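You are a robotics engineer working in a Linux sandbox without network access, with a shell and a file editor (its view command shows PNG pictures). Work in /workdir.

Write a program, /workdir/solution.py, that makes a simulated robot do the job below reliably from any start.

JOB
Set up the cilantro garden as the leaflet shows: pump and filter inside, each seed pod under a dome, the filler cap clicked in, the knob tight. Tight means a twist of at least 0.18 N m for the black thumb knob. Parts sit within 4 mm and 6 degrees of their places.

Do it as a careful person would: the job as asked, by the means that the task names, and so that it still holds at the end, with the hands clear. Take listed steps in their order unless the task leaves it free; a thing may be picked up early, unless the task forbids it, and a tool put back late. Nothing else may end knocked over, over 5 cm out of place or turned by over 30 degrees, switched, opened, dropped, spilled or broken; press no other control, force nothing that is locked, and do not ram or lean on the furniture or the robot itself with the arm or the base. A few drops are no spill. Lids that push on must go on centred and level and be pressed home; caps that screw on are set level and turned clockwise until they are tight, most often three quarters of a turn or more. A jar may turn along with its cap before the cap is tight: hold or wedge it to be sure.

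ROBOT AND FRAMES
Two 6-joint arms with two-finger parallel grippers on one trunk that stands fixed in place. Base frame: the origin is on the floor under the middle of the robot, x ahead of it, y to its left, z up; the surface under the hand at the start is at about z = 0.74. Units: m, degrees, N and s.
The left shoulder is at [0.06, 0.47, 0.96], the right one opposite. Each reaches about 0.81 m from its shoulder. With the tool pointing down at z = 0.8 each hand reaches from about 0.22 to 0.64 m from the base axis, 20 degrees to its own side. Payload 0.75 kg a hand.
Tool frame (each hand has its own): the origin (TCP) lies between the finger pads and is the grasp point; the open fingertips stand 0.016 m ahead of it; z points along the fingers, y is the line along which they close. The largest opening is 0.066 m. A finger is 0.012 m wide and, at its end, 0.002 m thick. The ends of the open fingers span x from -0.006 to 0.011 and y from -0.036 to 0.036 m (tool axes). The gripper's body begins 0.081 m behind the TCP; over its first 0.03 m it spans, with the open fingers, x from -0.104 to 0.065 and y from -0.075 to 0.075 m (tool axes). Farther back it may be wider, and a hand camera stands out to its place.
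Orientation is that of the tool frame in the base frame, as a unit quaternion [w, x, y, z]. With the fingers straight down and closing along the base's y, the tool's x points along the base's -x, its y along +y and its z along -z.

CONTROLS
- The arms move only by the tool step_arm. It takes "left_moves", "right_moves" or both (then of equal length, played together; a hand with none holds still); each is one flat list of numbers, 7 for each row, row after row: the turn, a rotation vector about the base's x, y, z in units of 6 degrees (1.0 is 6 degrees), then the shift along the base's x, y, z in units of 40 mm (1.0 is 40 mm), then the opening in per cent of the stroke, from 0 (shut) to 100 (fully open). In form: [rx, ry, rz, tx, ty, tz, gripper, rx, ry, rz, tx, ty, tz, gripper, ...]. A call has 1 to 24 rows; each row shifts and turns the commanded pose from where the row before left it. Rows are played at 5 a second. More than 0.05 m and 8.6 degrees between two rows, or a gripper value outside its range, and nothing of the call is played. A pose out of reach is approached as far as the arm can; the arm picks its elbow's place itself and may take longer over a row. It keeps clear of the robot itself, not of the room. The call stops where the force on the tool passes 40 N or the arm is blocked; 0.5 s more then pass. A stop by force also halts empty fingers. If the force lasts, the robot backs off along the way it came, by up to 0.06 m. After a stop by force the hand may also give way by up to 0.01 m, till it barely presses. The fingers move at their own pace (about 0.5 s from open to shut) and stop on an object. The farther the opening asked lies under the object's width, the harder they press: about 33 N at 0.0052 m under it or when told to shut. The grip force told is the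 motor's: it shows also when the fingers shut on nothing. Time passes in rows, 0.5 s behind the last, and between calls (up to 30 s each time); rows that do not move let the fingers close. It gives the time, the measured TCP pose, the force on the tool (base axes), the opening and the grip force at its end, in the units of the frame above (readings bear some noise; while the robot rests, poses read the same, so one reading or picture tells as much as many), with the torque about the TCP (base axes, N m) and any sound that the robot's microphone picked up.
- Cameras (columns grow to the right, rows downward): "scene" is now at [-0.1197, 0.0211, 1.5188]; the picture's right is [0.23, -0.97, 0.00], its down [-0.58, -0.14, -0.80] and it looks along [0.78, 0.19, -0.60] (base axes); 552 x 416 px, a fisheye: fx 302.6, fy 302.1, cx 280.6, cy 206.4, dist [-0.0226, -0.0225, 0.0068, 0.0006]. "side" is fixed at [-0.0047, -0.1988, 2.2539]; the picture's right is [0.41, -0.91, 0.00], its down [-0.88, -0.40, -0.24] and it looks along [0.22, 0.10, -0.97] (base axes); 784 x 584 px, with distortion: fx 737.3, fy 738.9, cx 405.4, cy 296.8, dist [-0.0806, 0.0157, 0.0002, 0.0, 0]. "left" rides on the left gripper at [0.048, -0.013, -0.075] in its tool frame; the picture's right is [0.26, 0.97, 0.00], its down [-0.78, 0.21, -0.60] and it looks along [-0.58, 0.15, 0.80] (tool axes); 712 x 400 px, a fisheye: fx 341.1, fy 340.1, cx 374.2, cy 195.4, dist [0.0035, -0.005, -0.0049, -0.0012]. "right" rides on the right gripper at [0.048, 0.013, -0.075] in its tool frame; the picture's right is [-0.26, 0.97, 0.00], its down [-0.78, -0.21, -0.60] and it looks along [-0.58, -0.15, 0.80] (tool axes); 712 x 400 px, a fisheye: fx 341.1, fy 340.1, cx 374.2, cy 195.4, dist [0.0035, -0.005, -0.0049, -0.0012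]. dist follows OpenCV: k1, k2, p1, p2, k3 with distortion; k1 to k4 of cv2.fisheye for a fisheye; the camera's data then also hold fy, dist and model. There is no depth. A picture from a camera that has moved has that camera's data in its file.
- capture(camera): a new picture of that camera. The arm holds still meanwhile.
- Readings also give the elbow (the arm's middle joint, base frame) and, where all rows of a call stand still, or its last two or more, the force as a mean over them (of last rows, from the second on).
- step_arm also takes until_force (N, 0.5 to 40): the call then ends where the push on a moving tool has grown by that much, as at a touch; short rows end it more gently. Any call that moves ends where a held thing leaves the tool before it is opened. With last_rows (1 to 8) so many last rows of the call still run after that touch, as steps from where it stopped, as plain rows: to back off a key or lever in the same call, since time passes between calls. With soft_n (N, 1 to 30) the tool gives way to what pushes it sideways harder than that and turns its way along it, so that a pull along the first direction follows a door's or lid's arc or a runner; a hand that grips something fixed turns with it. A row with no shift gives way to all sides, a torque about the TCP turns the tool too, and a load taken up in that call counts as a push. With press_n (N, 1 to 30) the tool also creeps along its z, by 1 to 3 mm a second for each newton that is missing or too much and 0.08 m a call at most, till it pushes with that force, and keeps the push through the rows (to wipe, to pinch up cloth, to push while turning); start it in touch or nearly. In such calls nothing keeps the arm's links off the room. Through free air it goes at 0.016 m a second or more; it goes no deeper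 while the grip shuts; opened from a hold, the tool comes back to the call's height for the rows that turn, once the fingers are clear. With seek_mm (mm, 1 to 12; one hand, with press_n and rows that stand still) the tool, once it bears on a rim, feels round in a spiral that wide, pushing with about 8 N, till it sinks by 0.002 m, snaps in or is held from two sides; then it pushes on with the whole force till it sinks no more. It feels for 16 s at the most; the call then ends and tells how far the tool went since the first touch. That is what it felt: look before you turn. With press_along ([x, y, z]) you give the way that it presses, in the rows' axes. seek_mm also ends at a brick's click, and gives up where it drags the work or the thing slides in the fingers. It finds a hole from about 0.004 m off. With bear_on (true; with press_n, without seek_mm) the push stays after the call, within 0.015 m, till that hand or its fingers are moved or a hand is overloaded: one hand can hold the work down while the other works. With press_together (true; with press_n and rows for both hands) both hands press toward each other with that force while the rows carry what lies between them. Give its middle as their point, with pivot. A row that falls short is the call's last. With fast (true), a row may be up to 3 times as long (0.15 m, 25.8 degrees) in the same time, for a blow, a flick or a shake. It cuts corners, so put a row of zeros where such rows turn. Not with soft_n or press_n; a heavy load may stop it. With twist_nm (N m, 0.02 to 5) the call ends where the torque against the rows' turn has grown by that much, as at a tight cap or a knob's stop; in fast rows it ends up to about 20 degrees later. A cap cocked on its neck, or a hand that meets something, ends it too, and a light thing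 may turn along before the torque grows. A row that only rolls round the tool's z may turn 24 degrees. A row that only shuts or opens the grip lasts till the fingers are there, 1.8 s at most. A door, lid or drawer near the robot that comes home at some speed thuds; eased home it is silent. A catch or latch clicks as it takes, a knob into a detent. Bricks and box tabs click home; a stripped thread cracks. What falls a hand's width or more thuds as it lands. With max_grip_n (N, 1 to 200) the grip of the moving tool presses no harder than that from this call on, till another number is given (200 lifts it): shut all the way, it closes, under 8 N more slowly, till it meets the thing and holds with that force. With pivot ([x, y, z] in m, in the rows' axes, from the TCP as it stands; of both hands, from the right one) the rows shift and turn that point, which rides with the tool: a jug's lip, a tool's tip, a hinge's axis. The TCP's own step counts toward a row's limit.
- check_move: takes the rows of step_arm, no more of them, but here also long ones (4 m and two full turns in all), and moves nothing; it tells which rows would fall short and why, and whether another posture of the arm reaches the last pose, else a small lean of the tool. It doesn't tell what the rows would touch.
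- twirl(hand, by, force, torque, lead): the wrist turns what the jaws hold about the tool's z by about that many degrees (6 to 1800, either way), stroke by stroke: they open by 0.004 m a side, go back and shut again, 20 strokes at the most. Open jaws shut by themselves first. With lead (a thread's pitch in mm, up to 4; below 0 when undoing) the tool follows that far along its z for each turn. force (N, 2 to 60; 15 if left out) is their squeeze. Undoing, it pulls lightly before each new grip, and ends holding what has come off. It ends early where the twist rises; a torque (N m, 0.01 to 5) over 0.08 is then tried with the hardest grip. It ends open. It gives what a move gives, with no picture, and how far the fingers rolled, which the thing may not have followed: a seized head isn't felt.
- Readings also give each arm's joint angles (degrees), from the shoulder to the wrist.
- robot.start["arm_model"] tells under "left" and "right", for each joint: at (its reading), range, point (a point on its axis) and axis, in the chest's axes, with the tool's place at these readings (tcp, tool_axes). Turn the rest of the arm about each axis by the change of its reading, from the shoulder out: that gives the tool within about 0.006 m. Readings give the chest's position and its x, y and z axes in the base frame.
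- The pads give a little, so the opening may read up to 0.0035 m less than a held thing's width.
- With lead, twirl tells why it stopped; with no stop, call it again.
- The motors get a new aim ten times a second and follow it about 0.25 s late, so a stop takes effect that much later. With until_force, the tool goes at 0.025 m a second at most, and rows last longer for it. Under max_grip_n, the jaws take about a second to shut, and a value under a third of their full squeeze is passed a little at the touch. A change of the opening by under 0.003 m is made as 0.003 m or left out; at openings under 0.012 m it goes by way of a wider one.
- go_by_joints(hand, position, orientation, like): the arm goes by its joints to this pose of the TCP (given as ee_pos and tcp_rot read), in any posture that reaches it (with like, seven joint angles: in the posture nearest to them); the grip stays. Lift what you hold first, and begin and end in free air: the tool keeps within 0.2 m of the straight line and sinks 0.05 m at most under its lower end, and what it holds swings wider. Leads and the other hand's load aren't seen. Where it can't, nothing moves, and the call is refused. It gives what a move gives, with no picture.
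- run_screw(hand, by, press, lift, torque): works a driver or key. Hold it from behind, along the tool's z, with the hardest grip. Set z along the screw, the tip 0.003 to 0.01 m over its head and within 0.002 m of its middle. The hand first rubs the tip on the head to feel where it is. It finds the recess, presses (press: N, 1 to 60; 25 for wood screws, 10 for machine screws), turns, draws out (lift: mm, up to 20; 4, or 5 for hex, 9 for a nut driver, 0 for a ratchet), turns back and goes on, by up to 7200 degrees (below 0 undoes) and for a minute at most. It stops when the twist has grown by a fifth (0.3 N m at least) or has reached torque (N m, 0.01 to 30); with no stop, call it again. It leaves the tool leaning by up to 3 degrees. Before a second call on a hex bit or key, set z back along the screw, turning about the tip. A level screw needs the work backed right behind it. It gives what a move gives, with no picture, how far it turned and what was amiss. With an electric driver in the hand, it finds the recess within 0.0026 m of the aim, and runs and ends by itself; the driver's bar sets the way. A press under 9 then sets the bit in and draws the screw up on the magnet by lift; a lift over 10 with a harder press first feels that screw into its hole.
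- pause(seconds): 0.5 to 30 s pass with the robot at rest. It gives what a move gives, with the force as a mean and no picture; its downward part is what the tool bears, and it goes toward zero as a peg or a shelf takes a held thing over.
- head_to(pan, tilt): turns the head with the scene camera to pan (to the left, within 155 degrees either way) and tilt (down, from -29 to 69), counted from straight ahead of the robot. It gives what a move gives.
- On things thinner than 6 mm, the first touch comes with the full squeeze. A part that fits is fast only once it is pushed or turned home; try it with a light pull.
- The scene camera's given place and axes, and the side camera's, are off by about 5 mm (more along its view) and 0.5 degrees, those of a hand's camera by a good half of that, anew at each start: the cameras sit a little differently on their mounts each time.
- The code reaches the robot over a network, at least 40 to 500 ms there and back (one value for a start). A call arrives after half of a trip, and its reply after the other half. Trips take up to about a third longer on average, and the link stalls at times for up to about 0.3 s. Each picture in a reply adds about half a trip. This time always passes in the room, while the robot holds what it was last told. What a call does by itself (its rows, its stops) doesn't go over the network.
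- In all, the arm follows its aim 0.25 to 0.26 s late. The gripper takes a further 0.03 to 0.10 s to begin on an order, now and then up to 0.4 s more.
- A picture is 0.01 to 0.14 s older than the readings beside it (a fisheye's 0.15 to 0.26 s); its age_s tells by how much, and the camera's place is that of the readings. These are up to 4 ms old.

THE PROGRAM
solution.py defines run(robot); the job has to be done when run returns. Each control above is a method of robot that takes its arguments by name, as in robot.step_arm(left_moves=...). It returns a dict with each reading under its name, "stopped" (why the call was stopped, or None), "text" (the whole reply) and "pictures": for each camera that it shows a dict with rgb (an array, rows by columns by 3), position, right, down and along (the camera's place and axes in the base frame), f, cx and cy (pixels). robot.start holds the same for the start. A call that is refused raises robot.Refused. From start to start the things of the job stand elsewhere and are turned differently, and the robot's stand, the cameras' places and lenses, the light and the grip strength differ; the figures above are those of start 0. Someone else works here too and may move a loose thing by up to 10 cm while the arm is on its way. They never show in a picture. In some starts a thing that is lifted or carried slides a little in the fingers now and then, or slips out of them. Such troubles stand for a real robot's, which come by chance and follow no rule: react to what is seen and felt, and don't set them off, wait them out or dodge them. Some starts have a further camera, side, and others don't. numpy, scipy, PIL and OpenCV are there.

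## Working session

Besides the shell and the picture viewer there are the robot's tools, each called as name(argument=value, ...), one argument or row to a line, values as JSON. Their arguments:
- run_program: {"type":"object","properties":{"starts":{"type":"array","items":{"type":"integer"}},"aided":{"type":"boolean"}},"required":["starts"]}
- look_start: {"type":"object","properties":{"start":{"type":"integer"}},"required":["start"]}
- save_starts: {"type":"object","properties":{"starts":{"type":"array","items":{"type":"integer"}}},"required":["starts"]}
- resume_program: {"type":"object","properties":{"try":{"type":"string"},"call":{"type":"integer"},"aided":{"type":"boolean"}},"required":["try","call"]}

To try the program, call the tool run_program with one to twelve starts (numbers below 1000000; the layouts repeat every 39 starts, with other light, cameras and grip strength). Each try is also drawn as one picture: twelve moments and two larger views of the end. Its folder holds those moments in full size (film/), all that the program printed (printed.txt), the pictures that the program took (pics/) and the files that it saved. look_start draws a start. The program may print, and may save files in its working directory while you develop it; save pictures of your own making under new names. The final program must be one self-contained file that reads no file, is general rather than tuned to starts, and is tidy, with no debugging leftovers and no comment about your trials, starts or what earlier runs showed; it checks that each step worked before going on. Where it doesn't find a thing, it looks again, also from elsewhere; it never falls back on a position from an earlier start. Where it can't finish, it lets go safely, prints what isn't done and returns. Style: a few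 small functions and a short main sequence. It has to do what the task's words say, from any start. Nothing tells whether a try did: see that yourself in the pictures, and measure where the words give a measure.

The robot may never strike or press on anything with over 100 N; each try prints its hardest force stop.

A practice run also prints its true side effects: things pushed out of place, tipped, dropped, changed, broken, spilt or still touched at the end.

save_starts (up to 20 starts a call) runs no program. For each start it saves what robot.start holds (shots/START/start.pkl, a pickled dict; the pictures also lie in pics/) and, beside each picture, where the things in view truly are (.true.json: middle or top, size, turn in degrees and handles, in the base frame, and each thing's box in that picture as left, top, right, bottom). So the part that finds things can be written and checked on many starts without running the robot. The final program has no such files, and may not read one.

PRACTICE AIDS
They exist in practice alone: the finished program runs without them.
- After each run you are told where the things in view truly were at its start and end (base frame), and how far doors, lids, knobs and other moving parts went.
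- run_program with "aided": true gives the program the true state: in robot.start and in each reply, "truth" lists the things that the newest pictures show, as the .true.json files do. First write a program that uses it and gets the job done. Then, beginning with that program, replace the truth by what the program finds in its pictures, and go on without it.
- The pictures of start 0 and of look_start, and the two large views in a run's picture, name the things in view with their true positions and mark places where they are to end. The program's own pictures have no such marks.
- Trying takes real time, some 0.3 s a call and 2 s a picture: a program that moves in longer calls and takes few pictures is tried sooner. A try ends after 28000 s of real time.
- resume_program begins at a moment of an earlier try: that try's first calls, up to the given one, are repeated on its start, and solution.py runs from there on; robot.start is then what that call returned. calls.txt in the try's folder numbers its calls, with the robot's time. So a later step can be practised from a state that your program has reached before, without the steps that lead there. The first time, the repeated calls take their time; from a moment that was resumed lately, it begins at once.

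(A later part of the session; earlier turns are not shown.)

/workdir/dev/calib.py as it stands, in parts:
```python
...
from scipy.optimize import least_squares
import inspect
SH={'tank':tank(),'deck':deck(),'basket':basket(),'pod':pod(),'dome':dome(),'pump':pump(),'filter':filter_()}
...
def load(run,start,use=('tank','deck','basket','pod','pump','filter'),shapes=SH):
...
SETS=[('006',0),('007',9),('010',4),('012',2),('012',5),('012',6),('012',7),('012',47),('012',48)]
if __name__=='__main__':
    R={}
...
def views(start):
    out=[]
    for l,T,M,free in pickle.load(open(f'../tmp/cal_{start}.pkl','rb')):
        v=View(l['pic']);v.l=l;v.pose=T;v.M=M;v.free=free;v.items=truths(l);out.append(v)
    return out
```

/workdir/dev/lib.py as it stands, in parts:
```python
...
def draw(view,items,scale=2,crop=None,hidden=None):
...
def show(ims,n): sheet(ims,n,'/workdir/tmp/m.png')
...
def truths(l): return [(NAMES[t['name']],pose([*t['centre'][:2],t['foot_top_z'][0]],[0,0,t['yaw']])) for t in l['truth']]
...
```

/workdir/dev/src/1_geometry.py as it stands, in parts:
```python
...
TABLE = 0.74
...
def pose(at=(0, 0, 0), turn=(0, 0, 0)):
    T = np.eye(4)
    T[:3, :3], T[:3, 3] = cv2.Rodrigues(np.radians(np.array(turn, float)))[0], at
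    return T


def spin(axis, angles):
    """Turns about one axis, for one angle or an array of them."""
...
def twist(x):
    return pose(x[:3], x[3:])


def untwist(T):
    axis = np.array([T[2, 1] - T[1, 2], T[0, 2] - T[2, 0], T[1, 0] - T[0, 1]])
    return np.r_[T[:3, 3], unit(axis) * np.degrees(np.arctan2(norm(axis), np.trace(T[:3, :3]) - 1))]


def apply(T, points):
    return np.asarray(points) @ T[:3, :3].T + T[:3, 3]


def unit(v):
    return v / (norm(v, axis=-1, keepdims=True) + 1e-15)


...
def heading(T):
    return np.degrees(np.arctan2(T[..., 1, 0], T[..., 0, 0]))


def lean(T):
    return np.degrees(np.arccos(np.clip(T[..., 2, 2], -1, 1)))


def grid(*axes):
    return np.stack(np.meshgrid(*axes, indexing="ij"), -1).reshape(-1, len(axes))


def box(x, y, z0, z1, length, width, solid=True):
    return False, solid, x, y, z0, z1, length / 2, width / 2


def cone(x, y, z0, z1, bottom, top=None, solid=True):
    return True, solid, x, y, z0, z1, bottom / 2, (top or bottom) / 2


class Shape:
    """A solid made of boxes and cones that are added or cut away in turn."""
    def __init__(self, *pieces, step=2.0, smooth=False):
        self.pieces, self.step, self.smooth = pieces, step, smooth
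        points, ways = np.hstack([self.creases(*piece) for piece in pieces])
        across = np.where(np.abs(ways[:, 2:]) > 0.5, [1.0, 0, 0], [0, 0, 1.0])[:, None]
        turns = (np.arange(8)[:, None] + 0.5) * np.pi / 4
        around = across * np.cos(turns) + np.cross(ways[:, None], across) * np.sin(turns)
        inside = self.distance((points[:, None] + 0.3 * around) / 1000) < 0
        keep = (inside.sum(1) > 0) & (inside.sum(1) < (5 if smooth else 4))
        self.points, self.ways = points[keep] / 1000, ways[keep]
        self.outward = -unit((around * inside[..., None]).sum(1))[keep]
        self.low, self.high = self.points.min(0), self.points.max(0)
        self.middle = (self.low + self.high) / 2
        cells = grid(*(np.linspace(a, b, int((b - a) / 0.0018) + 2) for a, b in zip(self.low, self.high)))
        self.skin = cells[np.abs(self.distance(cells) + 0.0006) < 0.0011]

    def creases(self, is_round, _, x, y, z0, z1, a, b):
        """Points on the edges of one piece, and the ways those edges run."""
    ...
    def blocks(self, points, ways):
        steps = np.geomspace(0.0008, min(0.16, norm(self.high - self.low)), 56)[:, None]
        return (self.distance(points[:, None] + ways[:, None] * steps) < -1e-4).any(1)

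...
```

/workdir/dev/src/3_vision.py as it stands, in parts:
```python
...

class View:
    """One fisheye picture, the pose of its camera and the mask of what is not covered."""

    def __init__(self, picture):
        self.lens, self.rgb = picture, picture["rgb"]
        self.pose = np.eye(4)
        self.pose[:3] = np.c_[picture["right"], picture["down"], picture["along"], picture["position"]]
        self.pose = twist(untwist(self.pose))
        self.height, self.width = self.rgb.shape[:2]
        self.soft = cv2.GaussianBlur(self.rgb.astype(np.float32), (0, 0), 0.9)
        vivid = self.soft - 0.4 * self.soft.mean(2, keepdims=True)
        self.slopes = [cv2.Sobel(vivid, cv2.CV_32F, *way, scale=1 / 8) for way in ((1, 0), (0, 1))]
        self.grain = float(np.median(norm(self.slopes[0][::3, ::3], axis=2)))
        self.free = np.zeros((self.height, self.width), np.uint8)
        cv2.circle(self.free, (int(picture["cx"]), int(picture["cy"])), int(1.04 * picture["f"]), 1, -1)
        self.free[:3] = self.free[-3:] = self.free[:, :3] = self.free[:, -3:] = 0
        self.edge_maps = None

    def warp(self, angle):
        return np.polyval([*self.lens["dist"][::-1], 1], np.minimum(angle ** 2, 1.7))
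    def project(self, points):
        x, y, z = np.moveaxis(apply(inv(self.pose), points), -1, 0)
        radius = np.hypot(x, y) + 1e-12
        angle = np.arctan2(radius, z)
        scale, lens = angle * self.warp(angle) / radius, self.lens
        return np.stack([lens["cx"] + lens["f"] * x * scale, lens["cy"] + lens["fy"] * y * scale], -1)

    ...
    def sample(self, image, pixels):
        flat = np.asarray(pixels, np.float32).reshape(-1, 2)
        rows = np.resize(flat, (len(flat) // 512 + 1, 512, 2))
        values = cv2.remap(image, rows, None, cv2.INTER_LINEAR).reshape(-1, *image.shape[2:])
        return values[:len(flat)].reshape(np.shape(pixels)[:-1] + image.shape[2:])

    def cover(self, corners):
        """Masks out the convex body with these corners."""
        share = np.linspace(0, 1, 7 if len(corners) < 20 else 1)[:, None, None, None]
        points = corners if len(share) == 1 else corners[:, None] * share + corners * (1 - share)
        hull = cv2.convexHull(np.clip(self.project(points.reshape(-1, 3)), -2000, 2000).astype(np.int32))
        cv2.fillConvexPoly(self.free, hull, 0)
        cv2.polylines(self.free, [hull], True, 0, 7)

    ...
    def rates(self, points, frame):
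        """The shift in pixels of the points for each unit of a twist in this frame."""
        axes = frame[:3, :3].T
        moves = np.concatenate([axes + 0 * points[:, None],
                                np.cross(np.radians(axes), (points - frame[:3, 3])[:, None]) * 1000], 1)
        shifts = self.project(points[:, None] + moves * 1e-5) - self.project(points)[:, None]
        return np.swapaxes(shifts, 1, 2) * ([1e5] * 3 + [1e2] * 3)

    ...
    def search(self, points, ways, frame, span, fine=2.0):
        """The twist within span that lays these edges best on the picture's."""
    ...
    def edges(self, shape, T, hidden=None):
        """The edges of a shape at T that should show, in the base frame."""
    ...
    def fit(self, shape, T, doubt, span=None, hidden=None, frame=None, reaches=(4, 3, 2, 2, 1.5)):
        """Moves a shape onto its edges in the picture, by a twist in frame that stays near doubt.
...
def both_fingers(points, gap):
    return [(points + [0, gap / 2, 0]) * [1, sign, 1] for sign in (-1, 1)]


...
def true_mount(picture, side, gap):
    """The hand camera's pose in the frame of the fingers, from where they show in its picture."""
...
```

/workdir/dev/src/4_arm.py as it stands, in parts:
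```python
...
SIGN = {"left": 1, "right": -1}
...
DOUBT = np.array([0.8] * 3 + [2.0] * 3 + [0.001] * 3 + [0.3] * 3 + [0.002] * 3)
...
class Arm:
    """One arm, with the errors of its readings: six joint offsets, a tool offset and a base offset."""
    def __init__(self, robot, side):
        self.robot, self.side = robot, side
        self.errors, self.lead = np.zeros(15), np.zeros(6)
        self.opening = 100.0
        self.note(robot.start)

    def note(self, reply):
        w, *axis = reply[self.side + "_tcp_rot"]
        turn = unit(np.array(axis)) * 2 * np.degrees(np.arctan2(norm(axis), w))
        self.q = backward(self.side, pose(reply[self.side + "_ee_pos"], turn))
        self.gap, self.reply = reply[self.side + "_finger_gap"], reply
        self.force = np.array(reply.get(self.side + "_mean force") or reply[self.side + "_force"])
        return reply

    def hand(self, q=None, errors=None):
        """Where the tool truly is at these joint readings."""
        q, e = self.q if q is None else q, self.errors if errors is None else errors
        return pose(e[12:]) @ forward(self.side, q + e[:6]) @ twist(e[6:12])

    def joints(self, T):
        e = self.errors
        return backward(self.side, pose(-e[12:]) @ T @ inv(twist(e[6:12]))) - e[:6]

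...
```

```bash
cd /workdir/dev; . ~/.env; cp src/2_parts.py shapes.py
python - <<'E'
import re
p='src/1_geometry.py';s=open(p).read()
s=s.replace("""        self.pieces, self.step, self.smooth = pieces, step, smooth
""","""        self.pieces, self.step, self.smooth = pieces, step, smooth
        self.hulls = [self.creases(*piece)[0] / 1000 for piece in pieces if piece[1]]
""")
s=s.replace("""        self.middle = (self.low + self.high) / 2
""","""        self.middle, self.radius = (self.low + self.high) / 2, norm(self.high - self.low) / 2
""")
s=s.replace("min(0.16, norm(self.high - self.low))","min(0.16, 2 * self.radius)")
open(p,'w').write(s)
p='src/3_vision.py';s=open(p).read()
s=s.replace('''class View:
    """One fisheye picture, the pose of its camera and the mask of what is not covered."""
''','''# Colours against the table's wood, as logarithms of red / green, green / blue and green.
TONES = [("wood", 0, 0, 0), ("wood", 0.01, -0.02, -0.25), ("wood", 0, 0, 0.17), ("wood", -0.08, -0.08, 0.2),
         ("wood", 0.02, 0.02, -0.45), ("tan", -0.06, 0.01, 0.3), ("tan", -0.01, 0.11, -0.2),
         ("white", -0.26, -0.3, 0.65), ("white", -0.26, -0.32, 0.3), ("white", -0.28, -0.3, 1),
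         ("clear", -0.21, -0.17, 0.25), ("dark", -0.2, -0.28, -0.55), ("dark", -0.16, -0.22, -1),
         ("dark", -0.19, -0.24, -0.2), ("brown", -0.05, -0.13, -0.45), ("red", 0.7, -0.25, -0.4),
         ("green", -0.65, 0.15, 0.38), ("green", -0.5, 0.12, 0),
         ("blue", -0.55, -0.75, 0), ("blue", -0.42, -0.55, -0.5), ("blue", -0.33, -0.47, 0.05)]


class View:
    """One fisheye picture, the pose of its camera and the mask of what is not covered."""
''')
s=s.replace("""        self.edge_maps = None

""","""        self.edge_maps = self.tones = None

""")
s=s.replace('''    def cover(self, corners):''','''    def coloured(self, *names):
        """The mask of the pixels that have one of these colours."""
        if self.tones is None:
            logs = np.log(self.soft + 8)
            warmth = logs[..., 0] - logs[..., 2]
            warm = (self.free > 0) & (warmth > 0.35) & (logs[..., 0] - logs[..., 1] < 0.5) & (logs[..., 1] > 4)
            usual = np.median(logs[warm], 0) if warm.sum() > 2000 else np.log([128, 98, 72])
            wood = np.float32((self.free > 0) & (np.abs(warmth - usual[0] + usual[2]) < 0.22))[..., None]
            near = cv2.blur(cv2.blur(np.dstack([logs * wood, wood]), (61, 61)), (61, 61))
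            r, g, b = np.moveaxis(logs - (near[..., :3] + 0.002 * usual) / (near[..., 3:] + 0.002), -1, 0)
            self.tones = np.argmin([np.float32((r - g - x) ** 2 + (g - b - y) ** 2 + 0.16 * (g - z) ** 2)
                                    for _, x, y, z in TONES], 0).astype(np.uint8)
        return np.uint8([tone[0] in names for tone in TONES])[self.tones]

    def silhouette(self, shape, T):
        mask = np.zeros_like(self.free)
        for points in shape.hulls:
            pixels = self.project(apply(T, points))
            if np.ptp(pixels, axis=0).max() < 2 * self.width:
                cv2.fillConvexPoly(mask, cv2.convexHull(np.int32(pixels * 4)), 1, shift=2)
        return mask

    def cover(self, corners):''')
open(p,'w').write(s)
p='src/4_arm.py';s=open(p).read()
s=s.replace('''        self.errors, self.lead = np.zeros(15), np.zeros(6)
''','''        self.errors, self.doubt, self.lead = np.zeros(15), DOUBT, np.zeros(6)
''')
s=s.replace('''        self.note(robot.start)

''','''        self.note(robot.start)
        self.mount = true_mount(robot.start["pictures"][side], side, self.gap)

''')
s=s.replace('''    def joints(self, T):''','''    def camera(self, q, errors=None):
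        return self.hand(q, errors) @ self.mount

    def joints(self, T):''')
open(p,'w').write(s)
E
cat > src/2_parts.py <<'E'
# ---------------------------------------------------------------- the parts

class Kind:
    """A kind of part. It looks the same at folds turns about its z; rest is how it lies on the table."""

    def __init__(self, name, colours, folds, shape, count=1, rest=np.eye(4)):
        self.name, self.colours, self.shape, self.count, self.rest = name, colours.split(), shape, count, rest
        self.turns = spin(2, np.arange(folds) * 360 / folds)


ROUND = 24
HOLES = (-116, 116, -60, 60)
TANK = Kind("tank", "white clear", 1, Shape(
    box(0, 0, 0, 68, 304, 119.6), box(0, 0, 62, 68, 293, 108.8, False), box(0, 0, 13, 62, 281, 108.8, False),
    box(0, 43, 13, 80, 38, 23), box(0, 44.1, 15, 80, 27, 14.7, False), box(0, -15, 13, 24, 76, 42),
    box(-12, -15, 13, 24, 45, 35, False), box(24, -15, 13, 24, 21, 35, False), step=4))
DECK = Kind("deck", "green", 1, Shape(
    box(0, 0, 0, 7.7, 291, 107), box(0, -7.5, 7.7, 29.3, 12, 48), box(0, 50, 0, 7.7, 40, 40, False),
    *(cone(x, 8, 0, 7.7, 34.6, solid=False) for x in HOLES),
    cone(-88, -35, 0, 7.7, 16.8, solid=False), cone(88, -35, 0, 7.7, 21.6, solid=False), step=3))
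PUMP = Kind("pump", "dark", 2, Shape(box(0, 0, 0, 33, 44, 34), cone(0, 0, 33, 43.5, 9)))
FILTER = Kind("filter", "blue", 2, Shape(box(0, 0, 0, 37.3, 20, 34)))
BASKET = Kind("basket", "dark", ROUND, Shape(
    cone(0, 0, 0, 35, 25, 33.4), cone(0, 0, 35, 43.8, 41), cone(0, 0, 4, 43.8, 20, 27.8, False)), 4)
POD = Kind("pod", "brown", ROUND, Shape(cone(0, 0, 0, 46.5, 20.6, 26.5)), 4)
DOME = Kind("dome", "clear", ROUND, Shape(
    cone(0, 0, 0, 27, 48.5), cone(0, 0, 27, 31, 48.5, 44), cone(0, 0, 31, 35, 44, 33), cone(0, 0, 35, 38, 33, 16),
    smooth=True), 4)
GAUGE = Kind("gauge", "red", ROUND, Shape(cone(0, 0, 0, 42, 16), cone(0, 0, 42, 56, 24)))
CAP = Kind("cap", "blue", ROUND, Shape(cone(0, 0, 0, 8, 20), cone(0, 0, 8, 19, 28)))
POST = Kind("post", "white clear", 2, Shape(box(0, 0, 0, 155, 26, 14), box(0, 0, 155, 169, 18, 10), cone(0, 0, 169, 181, 6),
                                      step=3), rest=pose((0, 0, 0.007), (90, 0, 0)))
LAMP = Kind("lamp", "white", 1, Shape(box(0, -44, 0, 14, 248, 52), box(0, -2, 0, 14, 44, 32),
                                      box(0, 0, 0, 14, 19, 11, False), step=3))
KNOB = Kind("knob", "dark", ROUND, Shape(cone(0, 0, 0, 4.5, 21), cone(0, 0, 4.5, 16, 30)))
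BLOCK = Kind("block", "tan", 4, Shape(box(0, 0, 0, 24, 44, 44), cone(0, 0, 3, 24, 18, solid=False)))
KINDS = [(DECK,), (TANK,), (LAMP,), (POST,), (GAUGE,), (FILTER, CAP), (PUMP, BASKET, KNOB), (POD,), (DOME,), (BLOCK,)]
PLATE = Kind("plate", "", 1, Shape(box(0, 0, 0, 45, 360, 1200), step=50))


E
cat > src/5_world.py <<'E'
# ---------------------------------------------------------------- what is where

CELL = 0.003
FIELD = grid(np.arange(0, 0.9, CELL), np.arange(-0.75, 0.75, CELL), [0]).reshape(300, 500, 3)


class Thing:
    def __init__(self, kind, T):
        self.kind, self.shape, self.pose = kind, kind.shape, T
        self.home, self.sightings = None, []

    def middle(self):
        return apply(self.pose, self.shape.middle)

    def distance(self, points):
        return self.shape.distance(apply(inv(self.pose), points))


def hidden_by(things):
    def hidden(points, eye):
        out, ways = np.zeros(len(points), bool), unit(eye - points)
        for thing in things:
            low, high = thing.shape.low - 0.001, thing.shape.high + 0.001
            starts, rays = apply(inv(thing.pose), points), ways @ thing.pose[:3, :3] + 1e-9
            first, last = np.sort([(low - starts) / rays, (high - starts) / rays], 0)
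            first, last = np.maximum(first.max(1), 0.002), np.minimum(last.min(1), norm(eye - points, axis=1))
            met = (first < last) & ~out
            if met.any():
                steps = np.linspace(first[met], last[met], 32)[..., None]
                out[met] = (thing.shape.distance(starts[met] + rays[met] * steps) < 0.0005).any(0)
        return out
    return hidden


def flatten(U, T):
    """The pose U, kept at the height and tilt of T."""
    return pose([*U[:2, 3], T[2, 3]], (0, 0, heading(U @ inv(T)))) @ pose(-T[:3, 3]) @ T


def guesses(views, kind, rest, count):
    """Likely poses of a kind on the table: where the views show its colour on its footprint and not around it."""
    shape, height = kind.shape, 0.049 if kind is GAUGE and lean(rest) < 45 else apply(rest, kind.shape.middle)[2]
    field, shown, weight = FIELD + [0, 0, TABLE + height], 0, 1e-3
    for view in views:
        pixels, near = view.project(field), norm(field - view.pose[:3, 3], axis=2) ** -2
        shown = shown + near * view.sample(view.coloured(*kind.colours) * view.unknown, pixels)
        weight = weight + near * view.sample(view.unknown, pixels)
    shown, size = np.float32((shown + 0.1 * (weight < 1)) / (weight + 0.3)), int(shape.radius / CELL) + 8
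    upright = lean(rest) < 1
    yaws = [0] if upright and len(kind.turns) == ROUND else np.arange(0, 360 / (len(kind.turns) if upright else 1), 6)
    poses = [spin(2, yaw) @ pose(-apply(rest, shape.middle) * [1, 1, 0]) @ rest for yaw in yaws]
    scores = []
    for T in poses:
        foot = np.zeros((2 * size + 1,) * 2, np.uint8)
        for points in shape.hulls:
            cv2.fillConvexPoly(foot, cv2.convexHull(np.int32(apply(T, points)[:, 1::-1] / CELL + size + 0.5)), 1)
        halo = cv2.dilate(foot, np.ones((11, 11))) - cv2.dilate(foot, np.ones((3, 3)))
        scores.append(cv2.filter2D(shown, -1, foot / foot.sum() - halo / halo.sum()))
    best, turn, out = np.max(scores, 0), np.argmax(scores, 0), []
    while len(out) < count and best.max() > 0.1:
        i, j = np.unravel_index(best.argmax(), best.shape)
        out.append([pose(FIELD[i, j] + [0, 0, TABLE]) @ spin(2, flip) @ poses[turn[i, j]]
                    for flip in (0, 180)[:1 + (shape.radius > 0.05)]])
        cv2.circle(best, (int(j), int(i)), int(min(shape.radius, 0.04) / CELL), 0, -1)
    return sum(out, [])


def judge(views, kind, T, hidden):
    """Fits a guess in the views that show it best. Gives how well it agrees with them, and its pose."""
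    shape, worth = kind.shape, []
    for view in views:
        points = apply(T, shape.skin[::len(shape.skin) // 40])
        worth.append((view.sample(view.unknown, view.project(points)) > 0).mean() ** 2
                     / norm(points.mean(0) - view.pose[:3, 3]))
    scores, weights = [0], [0.05]
    for rank, k in enumerate(np.argsort(worth)[::-1][:4]):
        if worth[k] > 0.1:
            view, reach = views[k], (0.006 + shape.high[2] / 5 * (shape.radius > 0.1)) * (rank == 0)
            span = [reach, reach, 0, 0, 0, (0 if len(kind.turns) == ROUND and lean(T) < 1 else 0.7 / shape.radius)]
            U, share, _ = view.fit(shape, T, [0.004, 0.004, 0.002, 0.5, 0.5, 4], span if rank == 0 else None, hidden,
                                   pose(apply(T, shape.middle)))
            inside = view.silhouette(shape, U)
            around = (cv2.dilate(inside, np.ones((9, 9))) - cv2.dilate(inside, np.ones((3, 3)))) * view.unknown
            colour, inside = view.coloured(*kind.colours), inside * view.unknown
            match = (colour * inside).sum() / (inside.sum() + 1) - (colour * around).sum() / (around.sum() + 1)
            scores.append(share * np.sqrt(max(0, match)))
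            weights.append(worth[k])
            T = flatten(U, T) if rank == 0 else T
    return np.average(scores, weights=weights), T


class Head:
    """The scene camera, with the error of its given pose."""

    def __init__(self):
        self.errors, self.doubt = np.zeros(6), np.array([0.005] * 3 + [0.5] * 3)

    def camera(self, given, errors=None):
        return given @ twist(self.errors if errors is None else errors)


class World:
    def __init__(self, robot):
        self.robot, self.head = robot, Head()
        self.arms = [Arm(robot, side) for side in SIGN]
        self.things, self.gone = [], []
        self.plate = Thing(PLATE, pose((0, 0, 0.78)))

    def of(self, kind):
        return [thing for thing in self.things if thing.kind is kind]

    def hidden(self, *but):
        return hidden_by([thing for thing in self.things if thing not in but] + [self.plate])

    def find(self, views):
        """Looks for the things that are not known yet, in those parts of the views that known things leave free."""
        for view in views:
            view.unknown = view.free * (1 - view.silhouette(self.plate.shape, self.plate.pose))
        new = self.things
        for kinds in KINDS:
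            for view, thing in itertools.product(views, new):
                view.unknown *= 1 - cv2.dilate(view.silhouette(thing.shape, thing.pose), np.ones((3, 3)))
            found, new = [], []
            for kind in kinds:
                if len(self.of(kind)) < kind.count:
                    found += [(*judge(views, kind, T, self.hidden()), kind)
                              for T in guesses(views, kind, kind.rest, sum(k.count for k in kinds) + 2)]
            for score, T, kind in sorted(found, key=lambda f: -f[0]):
                thing = Thing(kind, T)
                thing.score = score
                skin = apply(T, kind.shape.skin[::20])
                if score > 0.15 and all(other.distance(skin).min() > -0.002 and norm((
                        other.middle() - thing.middle())[:2]) > 0.02 for other in self.things):
                    if len(self.of(kind)) < kind.count:
                        self.things.append(thing)
                        new.append(thing)
                    else: self.spare.append((kind.name, round(score,2)))

    def sight(self, view, span=None):
        """Notes where this view shows the known things."""
        for thing in self.things:
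            if norm(thing.middle() - view.pose[:3, 3]) < 0.55 or view.rig is self.head:
                U, share, H = view.fit(thing.shape, thing.pose, [0.006] * 3 + [1.5] * 2 + [3], span, self.hidden(thing))
                if share > 0.45:
                    spread = inv(H + np.diag([1e3] * 3 + [1e-3] * 3)) + np.diag([0.0007 ** 2] * 3 + [0.3 ** 2] * 3)
                    thing.sightings.append((view.shot, inv(view.pose) @ U, inv(spread)))

    def adjust(self):
        """Finds the errors of arms and cameras, and the places of the things, that best agree with all sightings."""
        rigs, marks = self.arms + [self.head], [thing for thing in self.things + self.gone if thing.sightings]
        first = dict(zip(rigs, np.cumsum([0] + [len(rig.errors) for rig in rigs])))
        prior = np.r_[(*(rig.doubt for rig in rigs), np.tile([0.05, 0.05, 10], len(marks)))] ** -2.0
        fixed = len(prior) - 3 * len(marks)
        for softness in (100, 20, 8):
            A, b = np.diag(prior), -prior * np.r_[(*(rig.errors for rig in rigs), np.zeros(3 * len(marks)))]
            cameras = {shot: shot.camera() for shot in {s[0] for thing in marks for s in thing.sightings}}
            for k, thing in enumerate(marks):
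                for shot, seen, W in thing.sightings:
                    U = cameras[shot] @ seen
                    miss = np.r_[(U - thing.pose)[:3, 3], untwist(U @ thing.pose.T * np.pad(np.ones((3, 3)), (0, 1)))[3:]]
                    J = np.c_[shot.rates, -np.eye(6)[:, [0, 1, 5]]]
                    J[:3, :-3] += np.cross(np.radians(shot.rates[3:].T), U[:3, 3]).T
                    columns = np.r_[first[shot.rig] + np.arange(len(shot.rig.errors)), fixed + 3 * k + np.arange(3)]
                    weighted = J.T @ W / (1 + miss @ W @ miss / softness)
                    A[np.ix_(columns, columns)] += weighted @ J
                    b[columns] -= weighted @ miss
            step = np.linalg.solve(A, b)
            for rig in rigs:
                rig.errors = rig.errors + step[first[rig]:][:len(rig.errors)]
            for thing, (x, y, yaw) in zip(marks, step[fixed:].reshape(-1, 3)):
                thing.pose = pose(thing.pose[:3, 3] + [x, y, 0], (0, 0, yaw)) @ pose(-thing.pose[:3, 3]) @ thing.pose


E
sed -i 's/\[1-4\]_\*/[1-5]_*/' lib.py
sed -i "s#^import inspect#import inspect\nexec(open('/workdir/dev/shapes.py').read())#" calib.py
cat > a.py <<'E'
from calib import *
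def world():
    w=World.__new__(World);w.things=[];w.gone=[];w.spare=[];w.plate=Thing(PLATE,pose((0,0,.78)));return w
RUNS={4:'010',2:'012',5:'012',6:'012',7:'012',47:'012',48:'012'}
def scene(st):
    L=pickle.load(open(f'../runs/{RUNS[st]}_start{st}/log.pkl','rb'));return View([l for l in L if l['tag']=='scene'][0]['pic'])
if __name__=='__main__':
  ims=[]
  for st in (4,2,5,6,7,47):
    v=scene(st);w=world();t=time.time();w.find([v])
    print(st,'%.1fs'%(time.time()-t),len(w.things),' '.join('%s %.2f'%(t.kind.name,t.score) for t in w.things),w.spare)
    im=draw(v,[(t.shape,t.pose) for t in w.things],2)
    for t in w.things: cv2.putText(im,t.kind.name,tuple(int(x) for x in v.project(t.middle())*2+[8,-12]),0,.4,(255,255,255))
    ims.append(im[180:560,130:1000])
  show(ims,2)
E
python a.py
```

```text
4 3.5s 21 deck 0.77 tank 0.55 lamp 0.54 post 0.54 gauge 0.27 cap 0.75 filter 0.28 pump 0.49 knob 0.48 basket 0.44 basket 0.41 basket 0.37 pod 0.45 pod 0.42 pod 0.40 pod 0.39 dome 0.50 dome 0.42 dome 0.38 dome 0.37 block 0.42 [('cap', np.float64(0.3)), ('knob', np.float64(0.47)), ('knob', np.float64(0.43)), ('knob', np.float64(0.41)), ('knob', np.float64(0.38)), ('knob', np.float64(0.25)), ('pump', np.float64(0.18)), ('pod', np.float64(0.22)), ('pod', np.float64(0.16))]
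2 3.4s 22 deck 0.76 tank 0.61 lamp 0.52 post 0.48 gauge 0.45 cap 0.78 filter 0.67 knob 0.55 pump 0.54 basket 0.40 basket 0.39 basket 0.35 basket 0.28 pod 0.54 pod 0.52 pod 0.46 pod 0.42 dome 0.50 dome 0.49 dome 0.48 dome 0.42 block 0.48 [('tank', np.float64(0.16)), ('knob', np.float64(0.53)), ('knob', np.float64(0.53)), ('knob', np.float64(0.35)), ('knob', np.float64(0.33)), ('pump', np.float64(0.19)), ('pump', np.float64(0.19)), ('dome', np.float64(0.36))]
5 3.6s 22 deck 0.72 tank 0.58 lamp 0.52 post 0.53 gauge 0.37 cap 0.60 filter 0.22 knob 0.51 basket 0.44 basket 0.41 basket 0.38 basket 0.36 pump 0.24 pod 0.55 pod 0.54 pod 0.50 pod 0.43 dome 0.56 dome 0.52 dome 0.52 dome 0.45 block 0.56 [('cap', np.float64(0.35)), ('knob', np.float64(0.49)), ('knob', np.float64(0.46)), ('knob', np.float64(0.4)), ('knob', np.float64(0.36)), ('knob', np.float64(0.32)), ('pump', np.float64(0.21)), ('knob', np.float64(0.2)), ('basket', np.float64(0.18)), ('pod', np.float64(0.25)), ('pod', np.float64(0.23)), ('dome', np.float64(0.32)), ('dome', np.float64(0.18))]
6 3.4s 20 deck 0.77 tank 0.33 lamp 0.54 post 0.51 cap 0.60 filter 0.24 knob 0.58 basket 0.42 basket 0.36 pump 0.31 basket 0.28 basket 0.26 pod 0.52 pod 0.48 pod 0.46 pod 0.26 dome 0.49 dome 0.48 dome 0.46 dome 0.26 [('cap', np.float64(0.26)), ('knob', np.float64(0.54)), ('knob', np.float64(0.48)), ('knob', np.float64(0.47)), ('knob', np.float64(0.44)), ('knob', np.float64(0.33)), ('pump', np.float64(0.28)), ('basket', np.float64(0.19)), ('pod', np.float64(0.18)), ('pod', np.float64(0.18)), ('dome', np.float64(0.24))]
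7 3.4s 22 deck 0.70 tank 0.65 lamp 0.57 post 0.52 gauge 0.35 cap 0.77 filter 0.51 pump 0.59 knob 0.46 basket 0.43 basket 0.37 basket 0.23 basket 0.17 pod 0.48 pod 0.46 pod 0.41 pod 0.39 dome 0.53 dome 0.49 dome 0.49 dome 0.47 block 0.65 [('knob', np.float64(0.43)), ('knob', np.float64(0.35)), ('knob', np.float64(0.32)), ('knob', np.float64(0.24)), ('knob', np.float64(0.15)), ('dome', np.float64(0.17))]
47 3.5s 21 deck 0.71 tank 0.62 lamp 0.53 post 0.62 gauge 0.34 filter 0.41 knob 0.57 basket 0.43 basket 0.42 basket 0.40 pump 0.32 basket 0.27 pod 0.59 pod 0.45 pod 0.39 pod 0.38 dome 0.56 dome 0.55 dome 0.54 dome 0.49 block 0.54 [('post', np.float64(0.17)), ('knob', np.float64(0.51)), ('knob', np.float64(0.48)), ('knob', np.float64(0.43)), ('knob', np.float64(0.4)), ('knob', np.float64(0.32)), ('pump', np.float64(0.32)), ('pump', np.float64(0.28)), ('basket', np.float64(0.2))]
```

View /workdir/tmp/m.png

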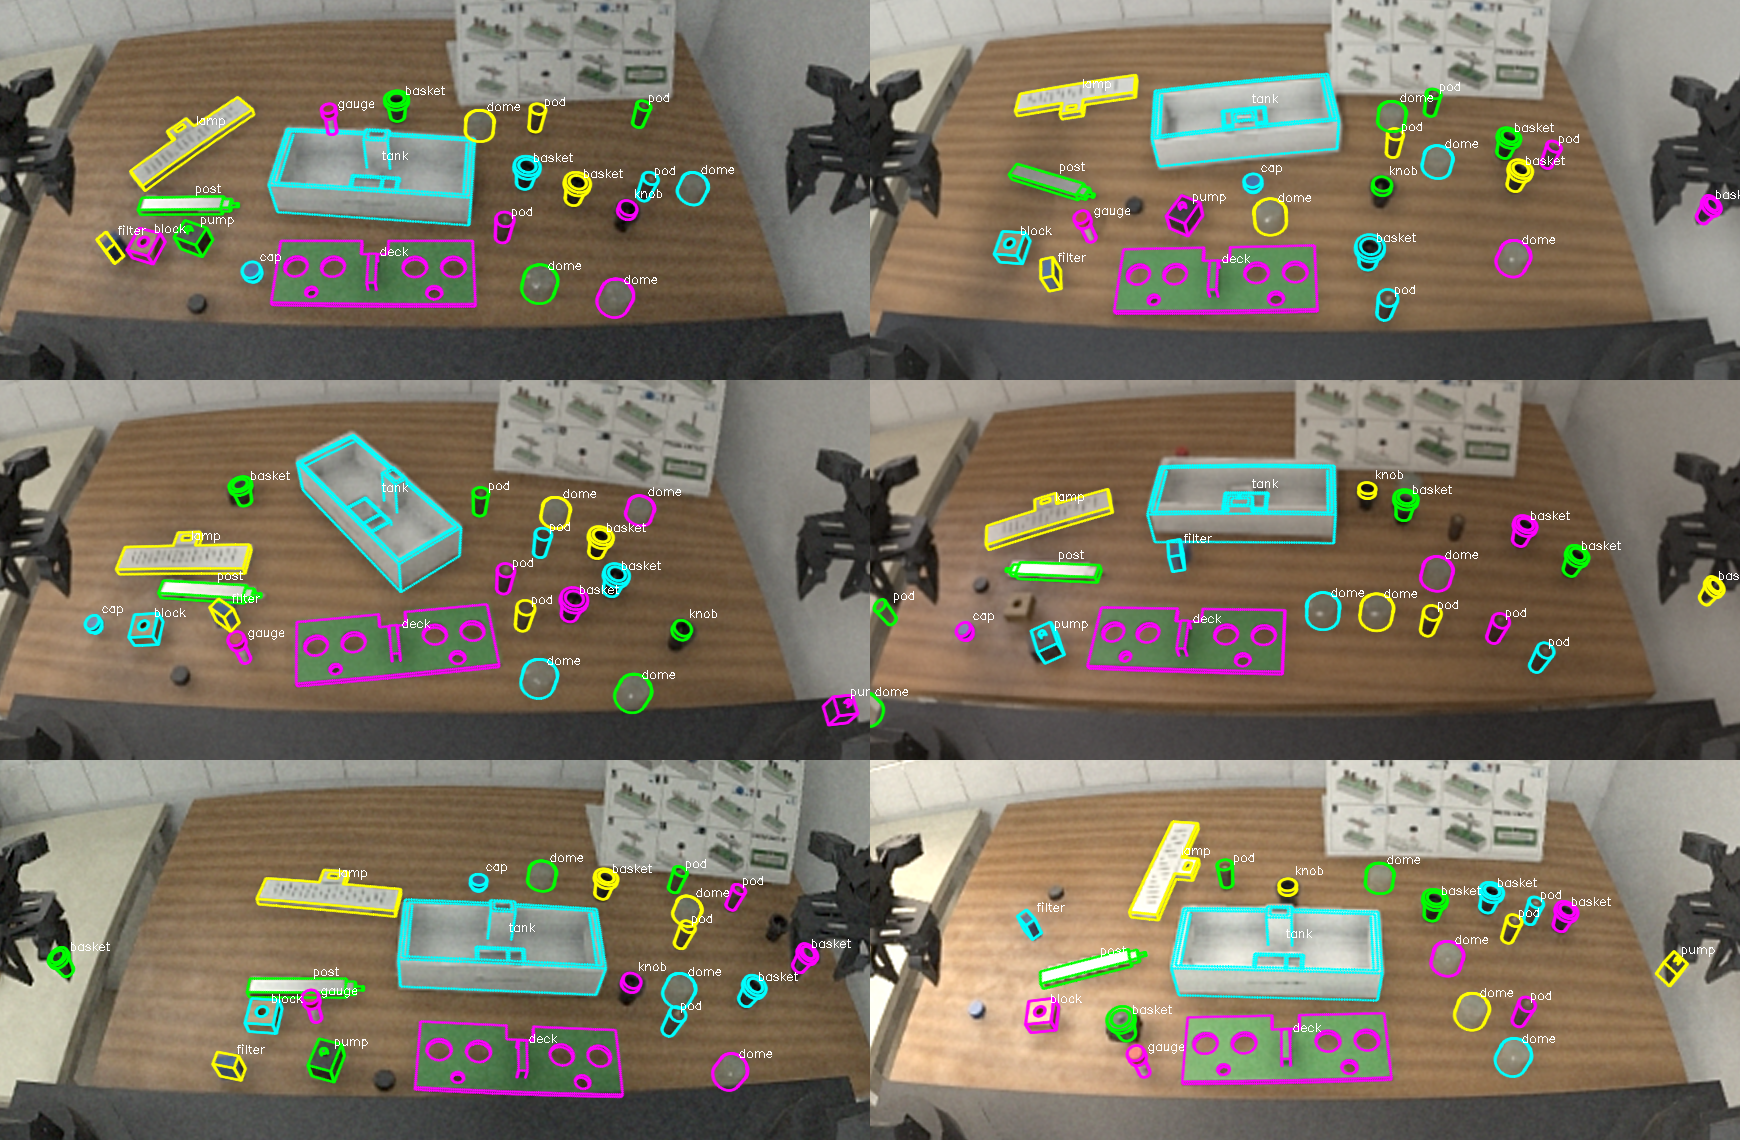

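```bash
cd /workdir/dev; . ~/.env
python - <<'E'
p='src/5_world.py';s=open(p).read()
s=s.replace('''class World:
''','''class Shot:
    """Where a camera was for one picture, and how that place changes with each error of its arm or head."""

    def __init__(self, rig, reading):
        self.rig, self.reading = rig, reading
        self.rates = np.transpose([untwist(rig.camera(reading, rig.errors + nudge) @ inv(self.camera())) / nudge.sum()
                                   for nudge in np.diag(rig.doubt) / 100])

    def camera(self):
        return self.rig.camera(self.reading)


class World:
''')
s=s.replace("or view.rig is self.head","or view.shot.rig is self.head")
s=s.replace('''    def find(self, views):''','''    def picture(self, arm=None):
        """A view from the hand of an arm, or else from the head."""
        name = arm.side if arm else "scene"
        view = View(self.robot.capture(camera=name)["pictures"][name])
        view.shot = Shot(arm, arm.q) if arm else Shot(self.head, view.pose)
        if arm:
            view.pose = arm.mount
            for corners in both_fingers(FINGER, arm.gap) + both_fingers(KNUCKLE, arm.gap):
                view.cover(corners)
        view.pose = view.shot.camera()
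        return view

    def chart(self, view):
        """Maps the table from a view of the head: how far each cell lies inside the wood."""
        wood = view.coloured("wood", "tan", "brown")
        for thing in self.things:
            wood |= cv2.dilate(view.silhouette(thing.shape, thing.pose), np.ones((5, 5)))
        wood = cv2.morphologyEx(view.sample(wood, view.project(FIELD + [0, 0, TABLE])), cv2.MORPH_OPEN, np.ones((7, 7)))
        outline = max(cv2.findContours(wood, cv2.RETR_EXTERNAL, cv2.CHAIN_APPROX_SIMPLE)[0], key=cv2.contourArea)
        self.table = cv2.dilate(cv2.fillConvexPoly(0 * wood, cv2.convexHull(outline), 1), np.ones((31, 1)))
        self.wood = cv2.morphologyEx(cv2.fillPoly(0 * wood, [outline], 1), cv2.MORPH_CLOSE, np.ones((21, 21)))

    def align(self, view):
        """Turns a hand's view till all known things lie on their edges."""
        points, ways = np.hstack([view.edges(thing.shape, thing.pose, self.hidden(thing)) for thing in self.things])
        for span, fine in ((7, 3), (1.5, 1.5)) if len(points) > 60 else ():
            view.pose = view.pose @ inv(twist(view.search(points, ways, view.pose, [0] * 3 + [span] * 3, fine)))

    def survey(self, views):
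        """Finds all things and the arms' errors from a view of the head and views of the hands."""
        self.chart(views[0])
        self.find(views[:1])
        for view in views:
            if view is not views[0]:
                view.pose = view.shot.camera()
                self.align(view)
            self.sight(view, [0.008, 0.008, 0, 0, 0, 0])
            self.adjust()
        for _ in range(2):
            self.things = []
            for view in views:
                view.pose = view.shot.camera()
            self.find(views)
            for view in views:
                self.sight(view)
            self.adjust()

    def find(self, views):''')
s=s.replace("def guesses(views, kind, rest, count):","def guesses(views, kind, rest, count, area):")
s=s.replace("np.max(scores, 0), np.argmax(scores, 0), []","np.max(scores, 0) * area, np.argmax(scores, 0), []")
s=s.replace("sum(k.count for k in kinds) + 2)]","sum(k.count for k in kinds) + 2, self.table)]")
s=s.replace("share * np.sqrt(max(0, match))","share * max(0, match)").replace("score > 0.15","score > 0.1")
s=s.replace("round(score,2)","round(float(score),2)")
open(p,'w').write(s)
E
cat > replay.py <<'E'
from lib import *
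RUNS={4:'010',2:'012',5:'012',6:'012',7:'012',47:'012',48:'012'}
class R:
    def capture(s,camera): return {'pictures':{camera:s.next}}
def load(st,skip=()):
    L=pickle.load(open(f'../runs/{RUNS[st]}_start{st}/log.pkl','rb'));r=R()
    r.start=dict(pickle.load(open(f'../shots/0/start.pkl','rb')));r.start['pictures']={l['side']:l['pic'] for l in L if l['tag']=='start'}
    w=World(r);w.spare=[];V=[];n=0
    for l in L:
        if l['tag']=='scene' and not V: r.next=l['pic'];V.append(w.picture());w.truth=truths(l)
        if l['tag']=='survey':
            n+=1
            if (n-1)%7 in skip: continue
            a=w.arms[l['side']=='right'];a.q=l['q'];r.next=l['pic'];V.append(w.picture(a))
    return w,V
def report(w):
    E=[]
    for n,T in w.truth:
        c=[t for t in w.things if t.kind.name==n]
        if not c: print('   missing',n);continue
        t=min(c,key=lambda t:norm((t.pose-T)[:2,3]));E.append([*(t.pose-T)[:2,3]*1e3,(heading(t.pose@inv(T))+180/len(t.kind.turns))%(360/len(t.kind.turns))-180/len(t.kind.turns) if len(t.kind.turns)<9 else 0])
    E=np.array(E);print('   mean',E[:,:2].mean(0).round(1),'maxdev',np.abs(E[:,:2]-E[:,:2].mean(0)).max(0).round(1),'yaw',E[E[:,2]!=0,2].round(1))
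if __name__=='__main__':
  for st in list(RUNS)[int(sys.argv[1])::2]:
    w,V=load(st);t=time.time();w.survey(V)
    print(st,'%.1fs'%(time.time()-t),len(w.things),' '.join('%s %.2f'%(t.kind.name[:4],t.score) for t in w.things),[s for s in w.spare[-12:] if s[1]>.2]);report(w)
    for a in w.arms: print('   ',(a.errors*([1]*6+[1e3]*3+[1]*3+[1e3]*3)).round(1))
    for v in V: v.pose=v.shot.camera()
    pickle.dump(([(v.lens,v.pose,v.free) for v in V],[(t.kind.name,t.pose) for t in w.things],w.wood),open(f'../tmp/sv_{st}.pkl','wb'))
E
python replay.py 0 > ../tmp/o0 2>&1 & python replay.py 1 > ../tmp/o1 2>&1; wait; cat ../tmp/o0 ../tmp/o1
```

```text
4 27.8s 22 deck 0.70 tank 0.38 lamp 0.51 post 0.55 gaug 0.62 cap 0.74 filt 0.22 bask 0.70 bask 0.70 bask 0.69 pump 0.67 knob 0.58 bask 0.22 pod 0.55 pod 0.53 pod 0.53 pod 0.46 dome 0.44 dome 0.39 dome 0.36 dome 0.29 bloc 0.47 [('cap', 0.22), ('knob', 0.39), ('knob', 0.37), ('knob', 0.34), ('knob', 0.3), ('lamp', 0.32)]
   mean [-0.4  1.8] maxdev [ 5.6 11.1] yaw [-0.3  1.1 88.3  0.2]
    [-0.3  0.   0.4  1.8  0.7 -2.9  0.3  0.1 -0.6 -0.2 -0.3 -0.1  1.1 -1.3  1.4]
    [ 1.2  0.2  0.1 -3.1 -0.1  2.5 -0.7  0.1 -0.5 -0.1  0.1  0.1 -0.2  1.6  1.2]
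5 27.2s 21 deck 0.75 lamp 0.59 post 0.55 gaug 0.42 cap 0.78 filt 0.78 bask 0.72 bask 0.71 bask 0.70 bask 0.67 knob 0.65 pump 0.64 pod 0.61 pod 0.57 pod 0.55 pod 0.53 dome 0.54 dome 0.50 dome 0.37 dome 0.23 bloc 0.44 [('knob', 0.4), ('knob', 0.34), ('knob', 0.32), ('knob', 0.3)]
   missing tank
   mean [ 6.  -2.5] maxdev [4.4 3.2] yaw [-0.9 -0.8 -0.5]
    [-0.3 -0.2  0.2  0.1 -2.4  0.5 -0.5  0.5 -0.7 -0.1  0.2  0.  -0.4  0.4  0.5]
    [ 0.7  0.4 -0.2 -3.  -1.2  2.  -0.4  0.7  0.   0.1 -0.   0.  -0.7 -0.2  1. ]
7 26.2s 21 deck 0.69 lamp 0.58 post 0.64 gaug 0.47 cap 0.80 filt 0.58 bask 0.65 bask 0.64 pump 0.59 bask 0.50 bask 0.44 knob 0.12 pod 0.70 pod 0.59 pod 0.59 pod 0.54 dome 0.55 dome 0.46 dome 0.44 dome 0.42 bloc 0.54 [('knob', 0.37), ('knob', 0.3), ('knob', 0.24), ('lamp', 0.33), ('lamp', 0.33)]
   missing tank
   mean [ 0.3 -1.9] maxdev [1.8 1.1] yaw [-0.  -0.3  0.3]
    [ 1.1 -0.5 -0.2 -3.5  1.4  1.3 -0.6  1.1  0.1  0.1 -0.   0.   0.6  2.  -1.1]
    [ 0.4  0.2  0.1 -1.2 -0.2  0.6 -0.2  0.5 -0.2 -0.1  0.1  0.  -0.5 -1.2  2. ]
48 26.0s 21 deck 0.63 tank 0.32 lamp 0.66 post 0.58 gaug 0.44 cap 0.67 filt 0.58 bask 0.71 bask 0.69 bask 0.65 knob 0.59 bask 0.34 pump 0.21 pod 0.67 pod 0.60 pod 0.41 dome 0.49 dome 0.29 dome 0.28 dome 0.28 bloc 0.46 [('cap', 0.3), ('knob', 0.38), ('knob', 0.36), ('knob', 0.33), ('knob', 0.3)]
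   mean [8.2 0.5] maxdev [56.5  6.5] yaw [  0.1 -84.4   0.    0.3]
    [-0.4  0.2 -0.   2.  -0.9  0.5  0.3  0.  -0.7 -0.1 -0.2  0.   0.1  0.1  0.5]
    [ 0.2 -0.1 -0.  -0.8 -1.1 -1.2 -0.8  0.7 -0.4  0.   0.1 -0.  -0.3  0.5  0.5]
2 27.3s 21 deck 0.72 lamp 0.48 post 0.52 gaug 0.48 cap 0.91 filt 0.68 bask 0.72 bask 0.68 knob 0.67 bask 0.66 bask 0.66 pump 0.64 pod 0.61 pod 0.54 pod 0.51 pod 0.36 dome 0.43 dome 0.42 dome 0.38 dome 0.30 bloc 0.41 [('knob', 0.45), ('knob', 0.42), ('knob', 0.37), ('knob', 0.3), ('dome', 0.21), ('knob', 0.28), ('knob', 0.28)]
   missing tank
   mean [ 0.7 -2.8] maxdev [2.5 1.8] yaw [-0.2 -0.5 -0.6]
    [-0.7 -0.5  0.5  1.  -1.6  0.4 -0.4  0.5  0.4 -0.2  0.3  0.   0.2  0.2  0.4]
    [ 0.4  0.6 -0.4 -2.4  0.7  0.9  0.2  1.  -0.5  0.2  0.1  0.   0.7  0.2  2.5]
6 27.5s 20 deck 0.74 tank 0.16 lamp 0.54 post 0.56 gaug 0.26 filt 0.79 cap 0.73 bask 0.76 bask 0.71 pump 0.61 knob 0.52 bask 0.19 pod 0.58 pod 0.57 pod 0.56 pod 0.52 dome 0.42 dome 0.37 dome 0.31 bloc 0.48 [('knob', 0.21)]
   mean [-17.2  -7.1] maxdev [184.5  55.2] yaw [ 0.  -0.9 -0.1 -0.6]
    [ 0.4 -0.2 -0.1 -1.6  1.3  1.4 -0.2  1.2 -0.4  0.2  0.1  0.  -0.2  0.7 -0. ]
    [ 0.  -0.  -0.  -0.7  1.6 -1.9 -0.5 -0.1  0.1  0.2  0.1 -0.  -0.1  0.3  0.9]
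47 26.8s 21 deck 0.66 lamp 0.50 post 0.49 gaug 0.48 filt 0.67 cap 0.54 bask 0.73 pump 0.60 bask 0.58 bask 0.56 knob 0.55 bask 0.18 pod 0.63 pod 0.59 pod 0.58 pod 0.56 dome 0.55 dome 0.41 dome 0.41 dome 0.35 bloc 0.43 [('knob', 0.4), ('knob', 0.35), ('knob', 0.28), ('knob', 0.27)]
   missing tank
   mean [ 0.7 -3.3] maxdev [4.3 2.9] yaw [ 0.2 -1.  -0.8]
    [-0.9 -0.2  0.3  1.4 -1.9  2.2  0.   0.2 -0.1  0.1  0.   0.  -1.4  0.3 -0.2]
    [-0.7 -0.4  0.   0.6  1.4 -2.7 -0.9 -0.1 -0.3 -0.1  0.  -0.1  0.5 -0.7 -1.5]
```

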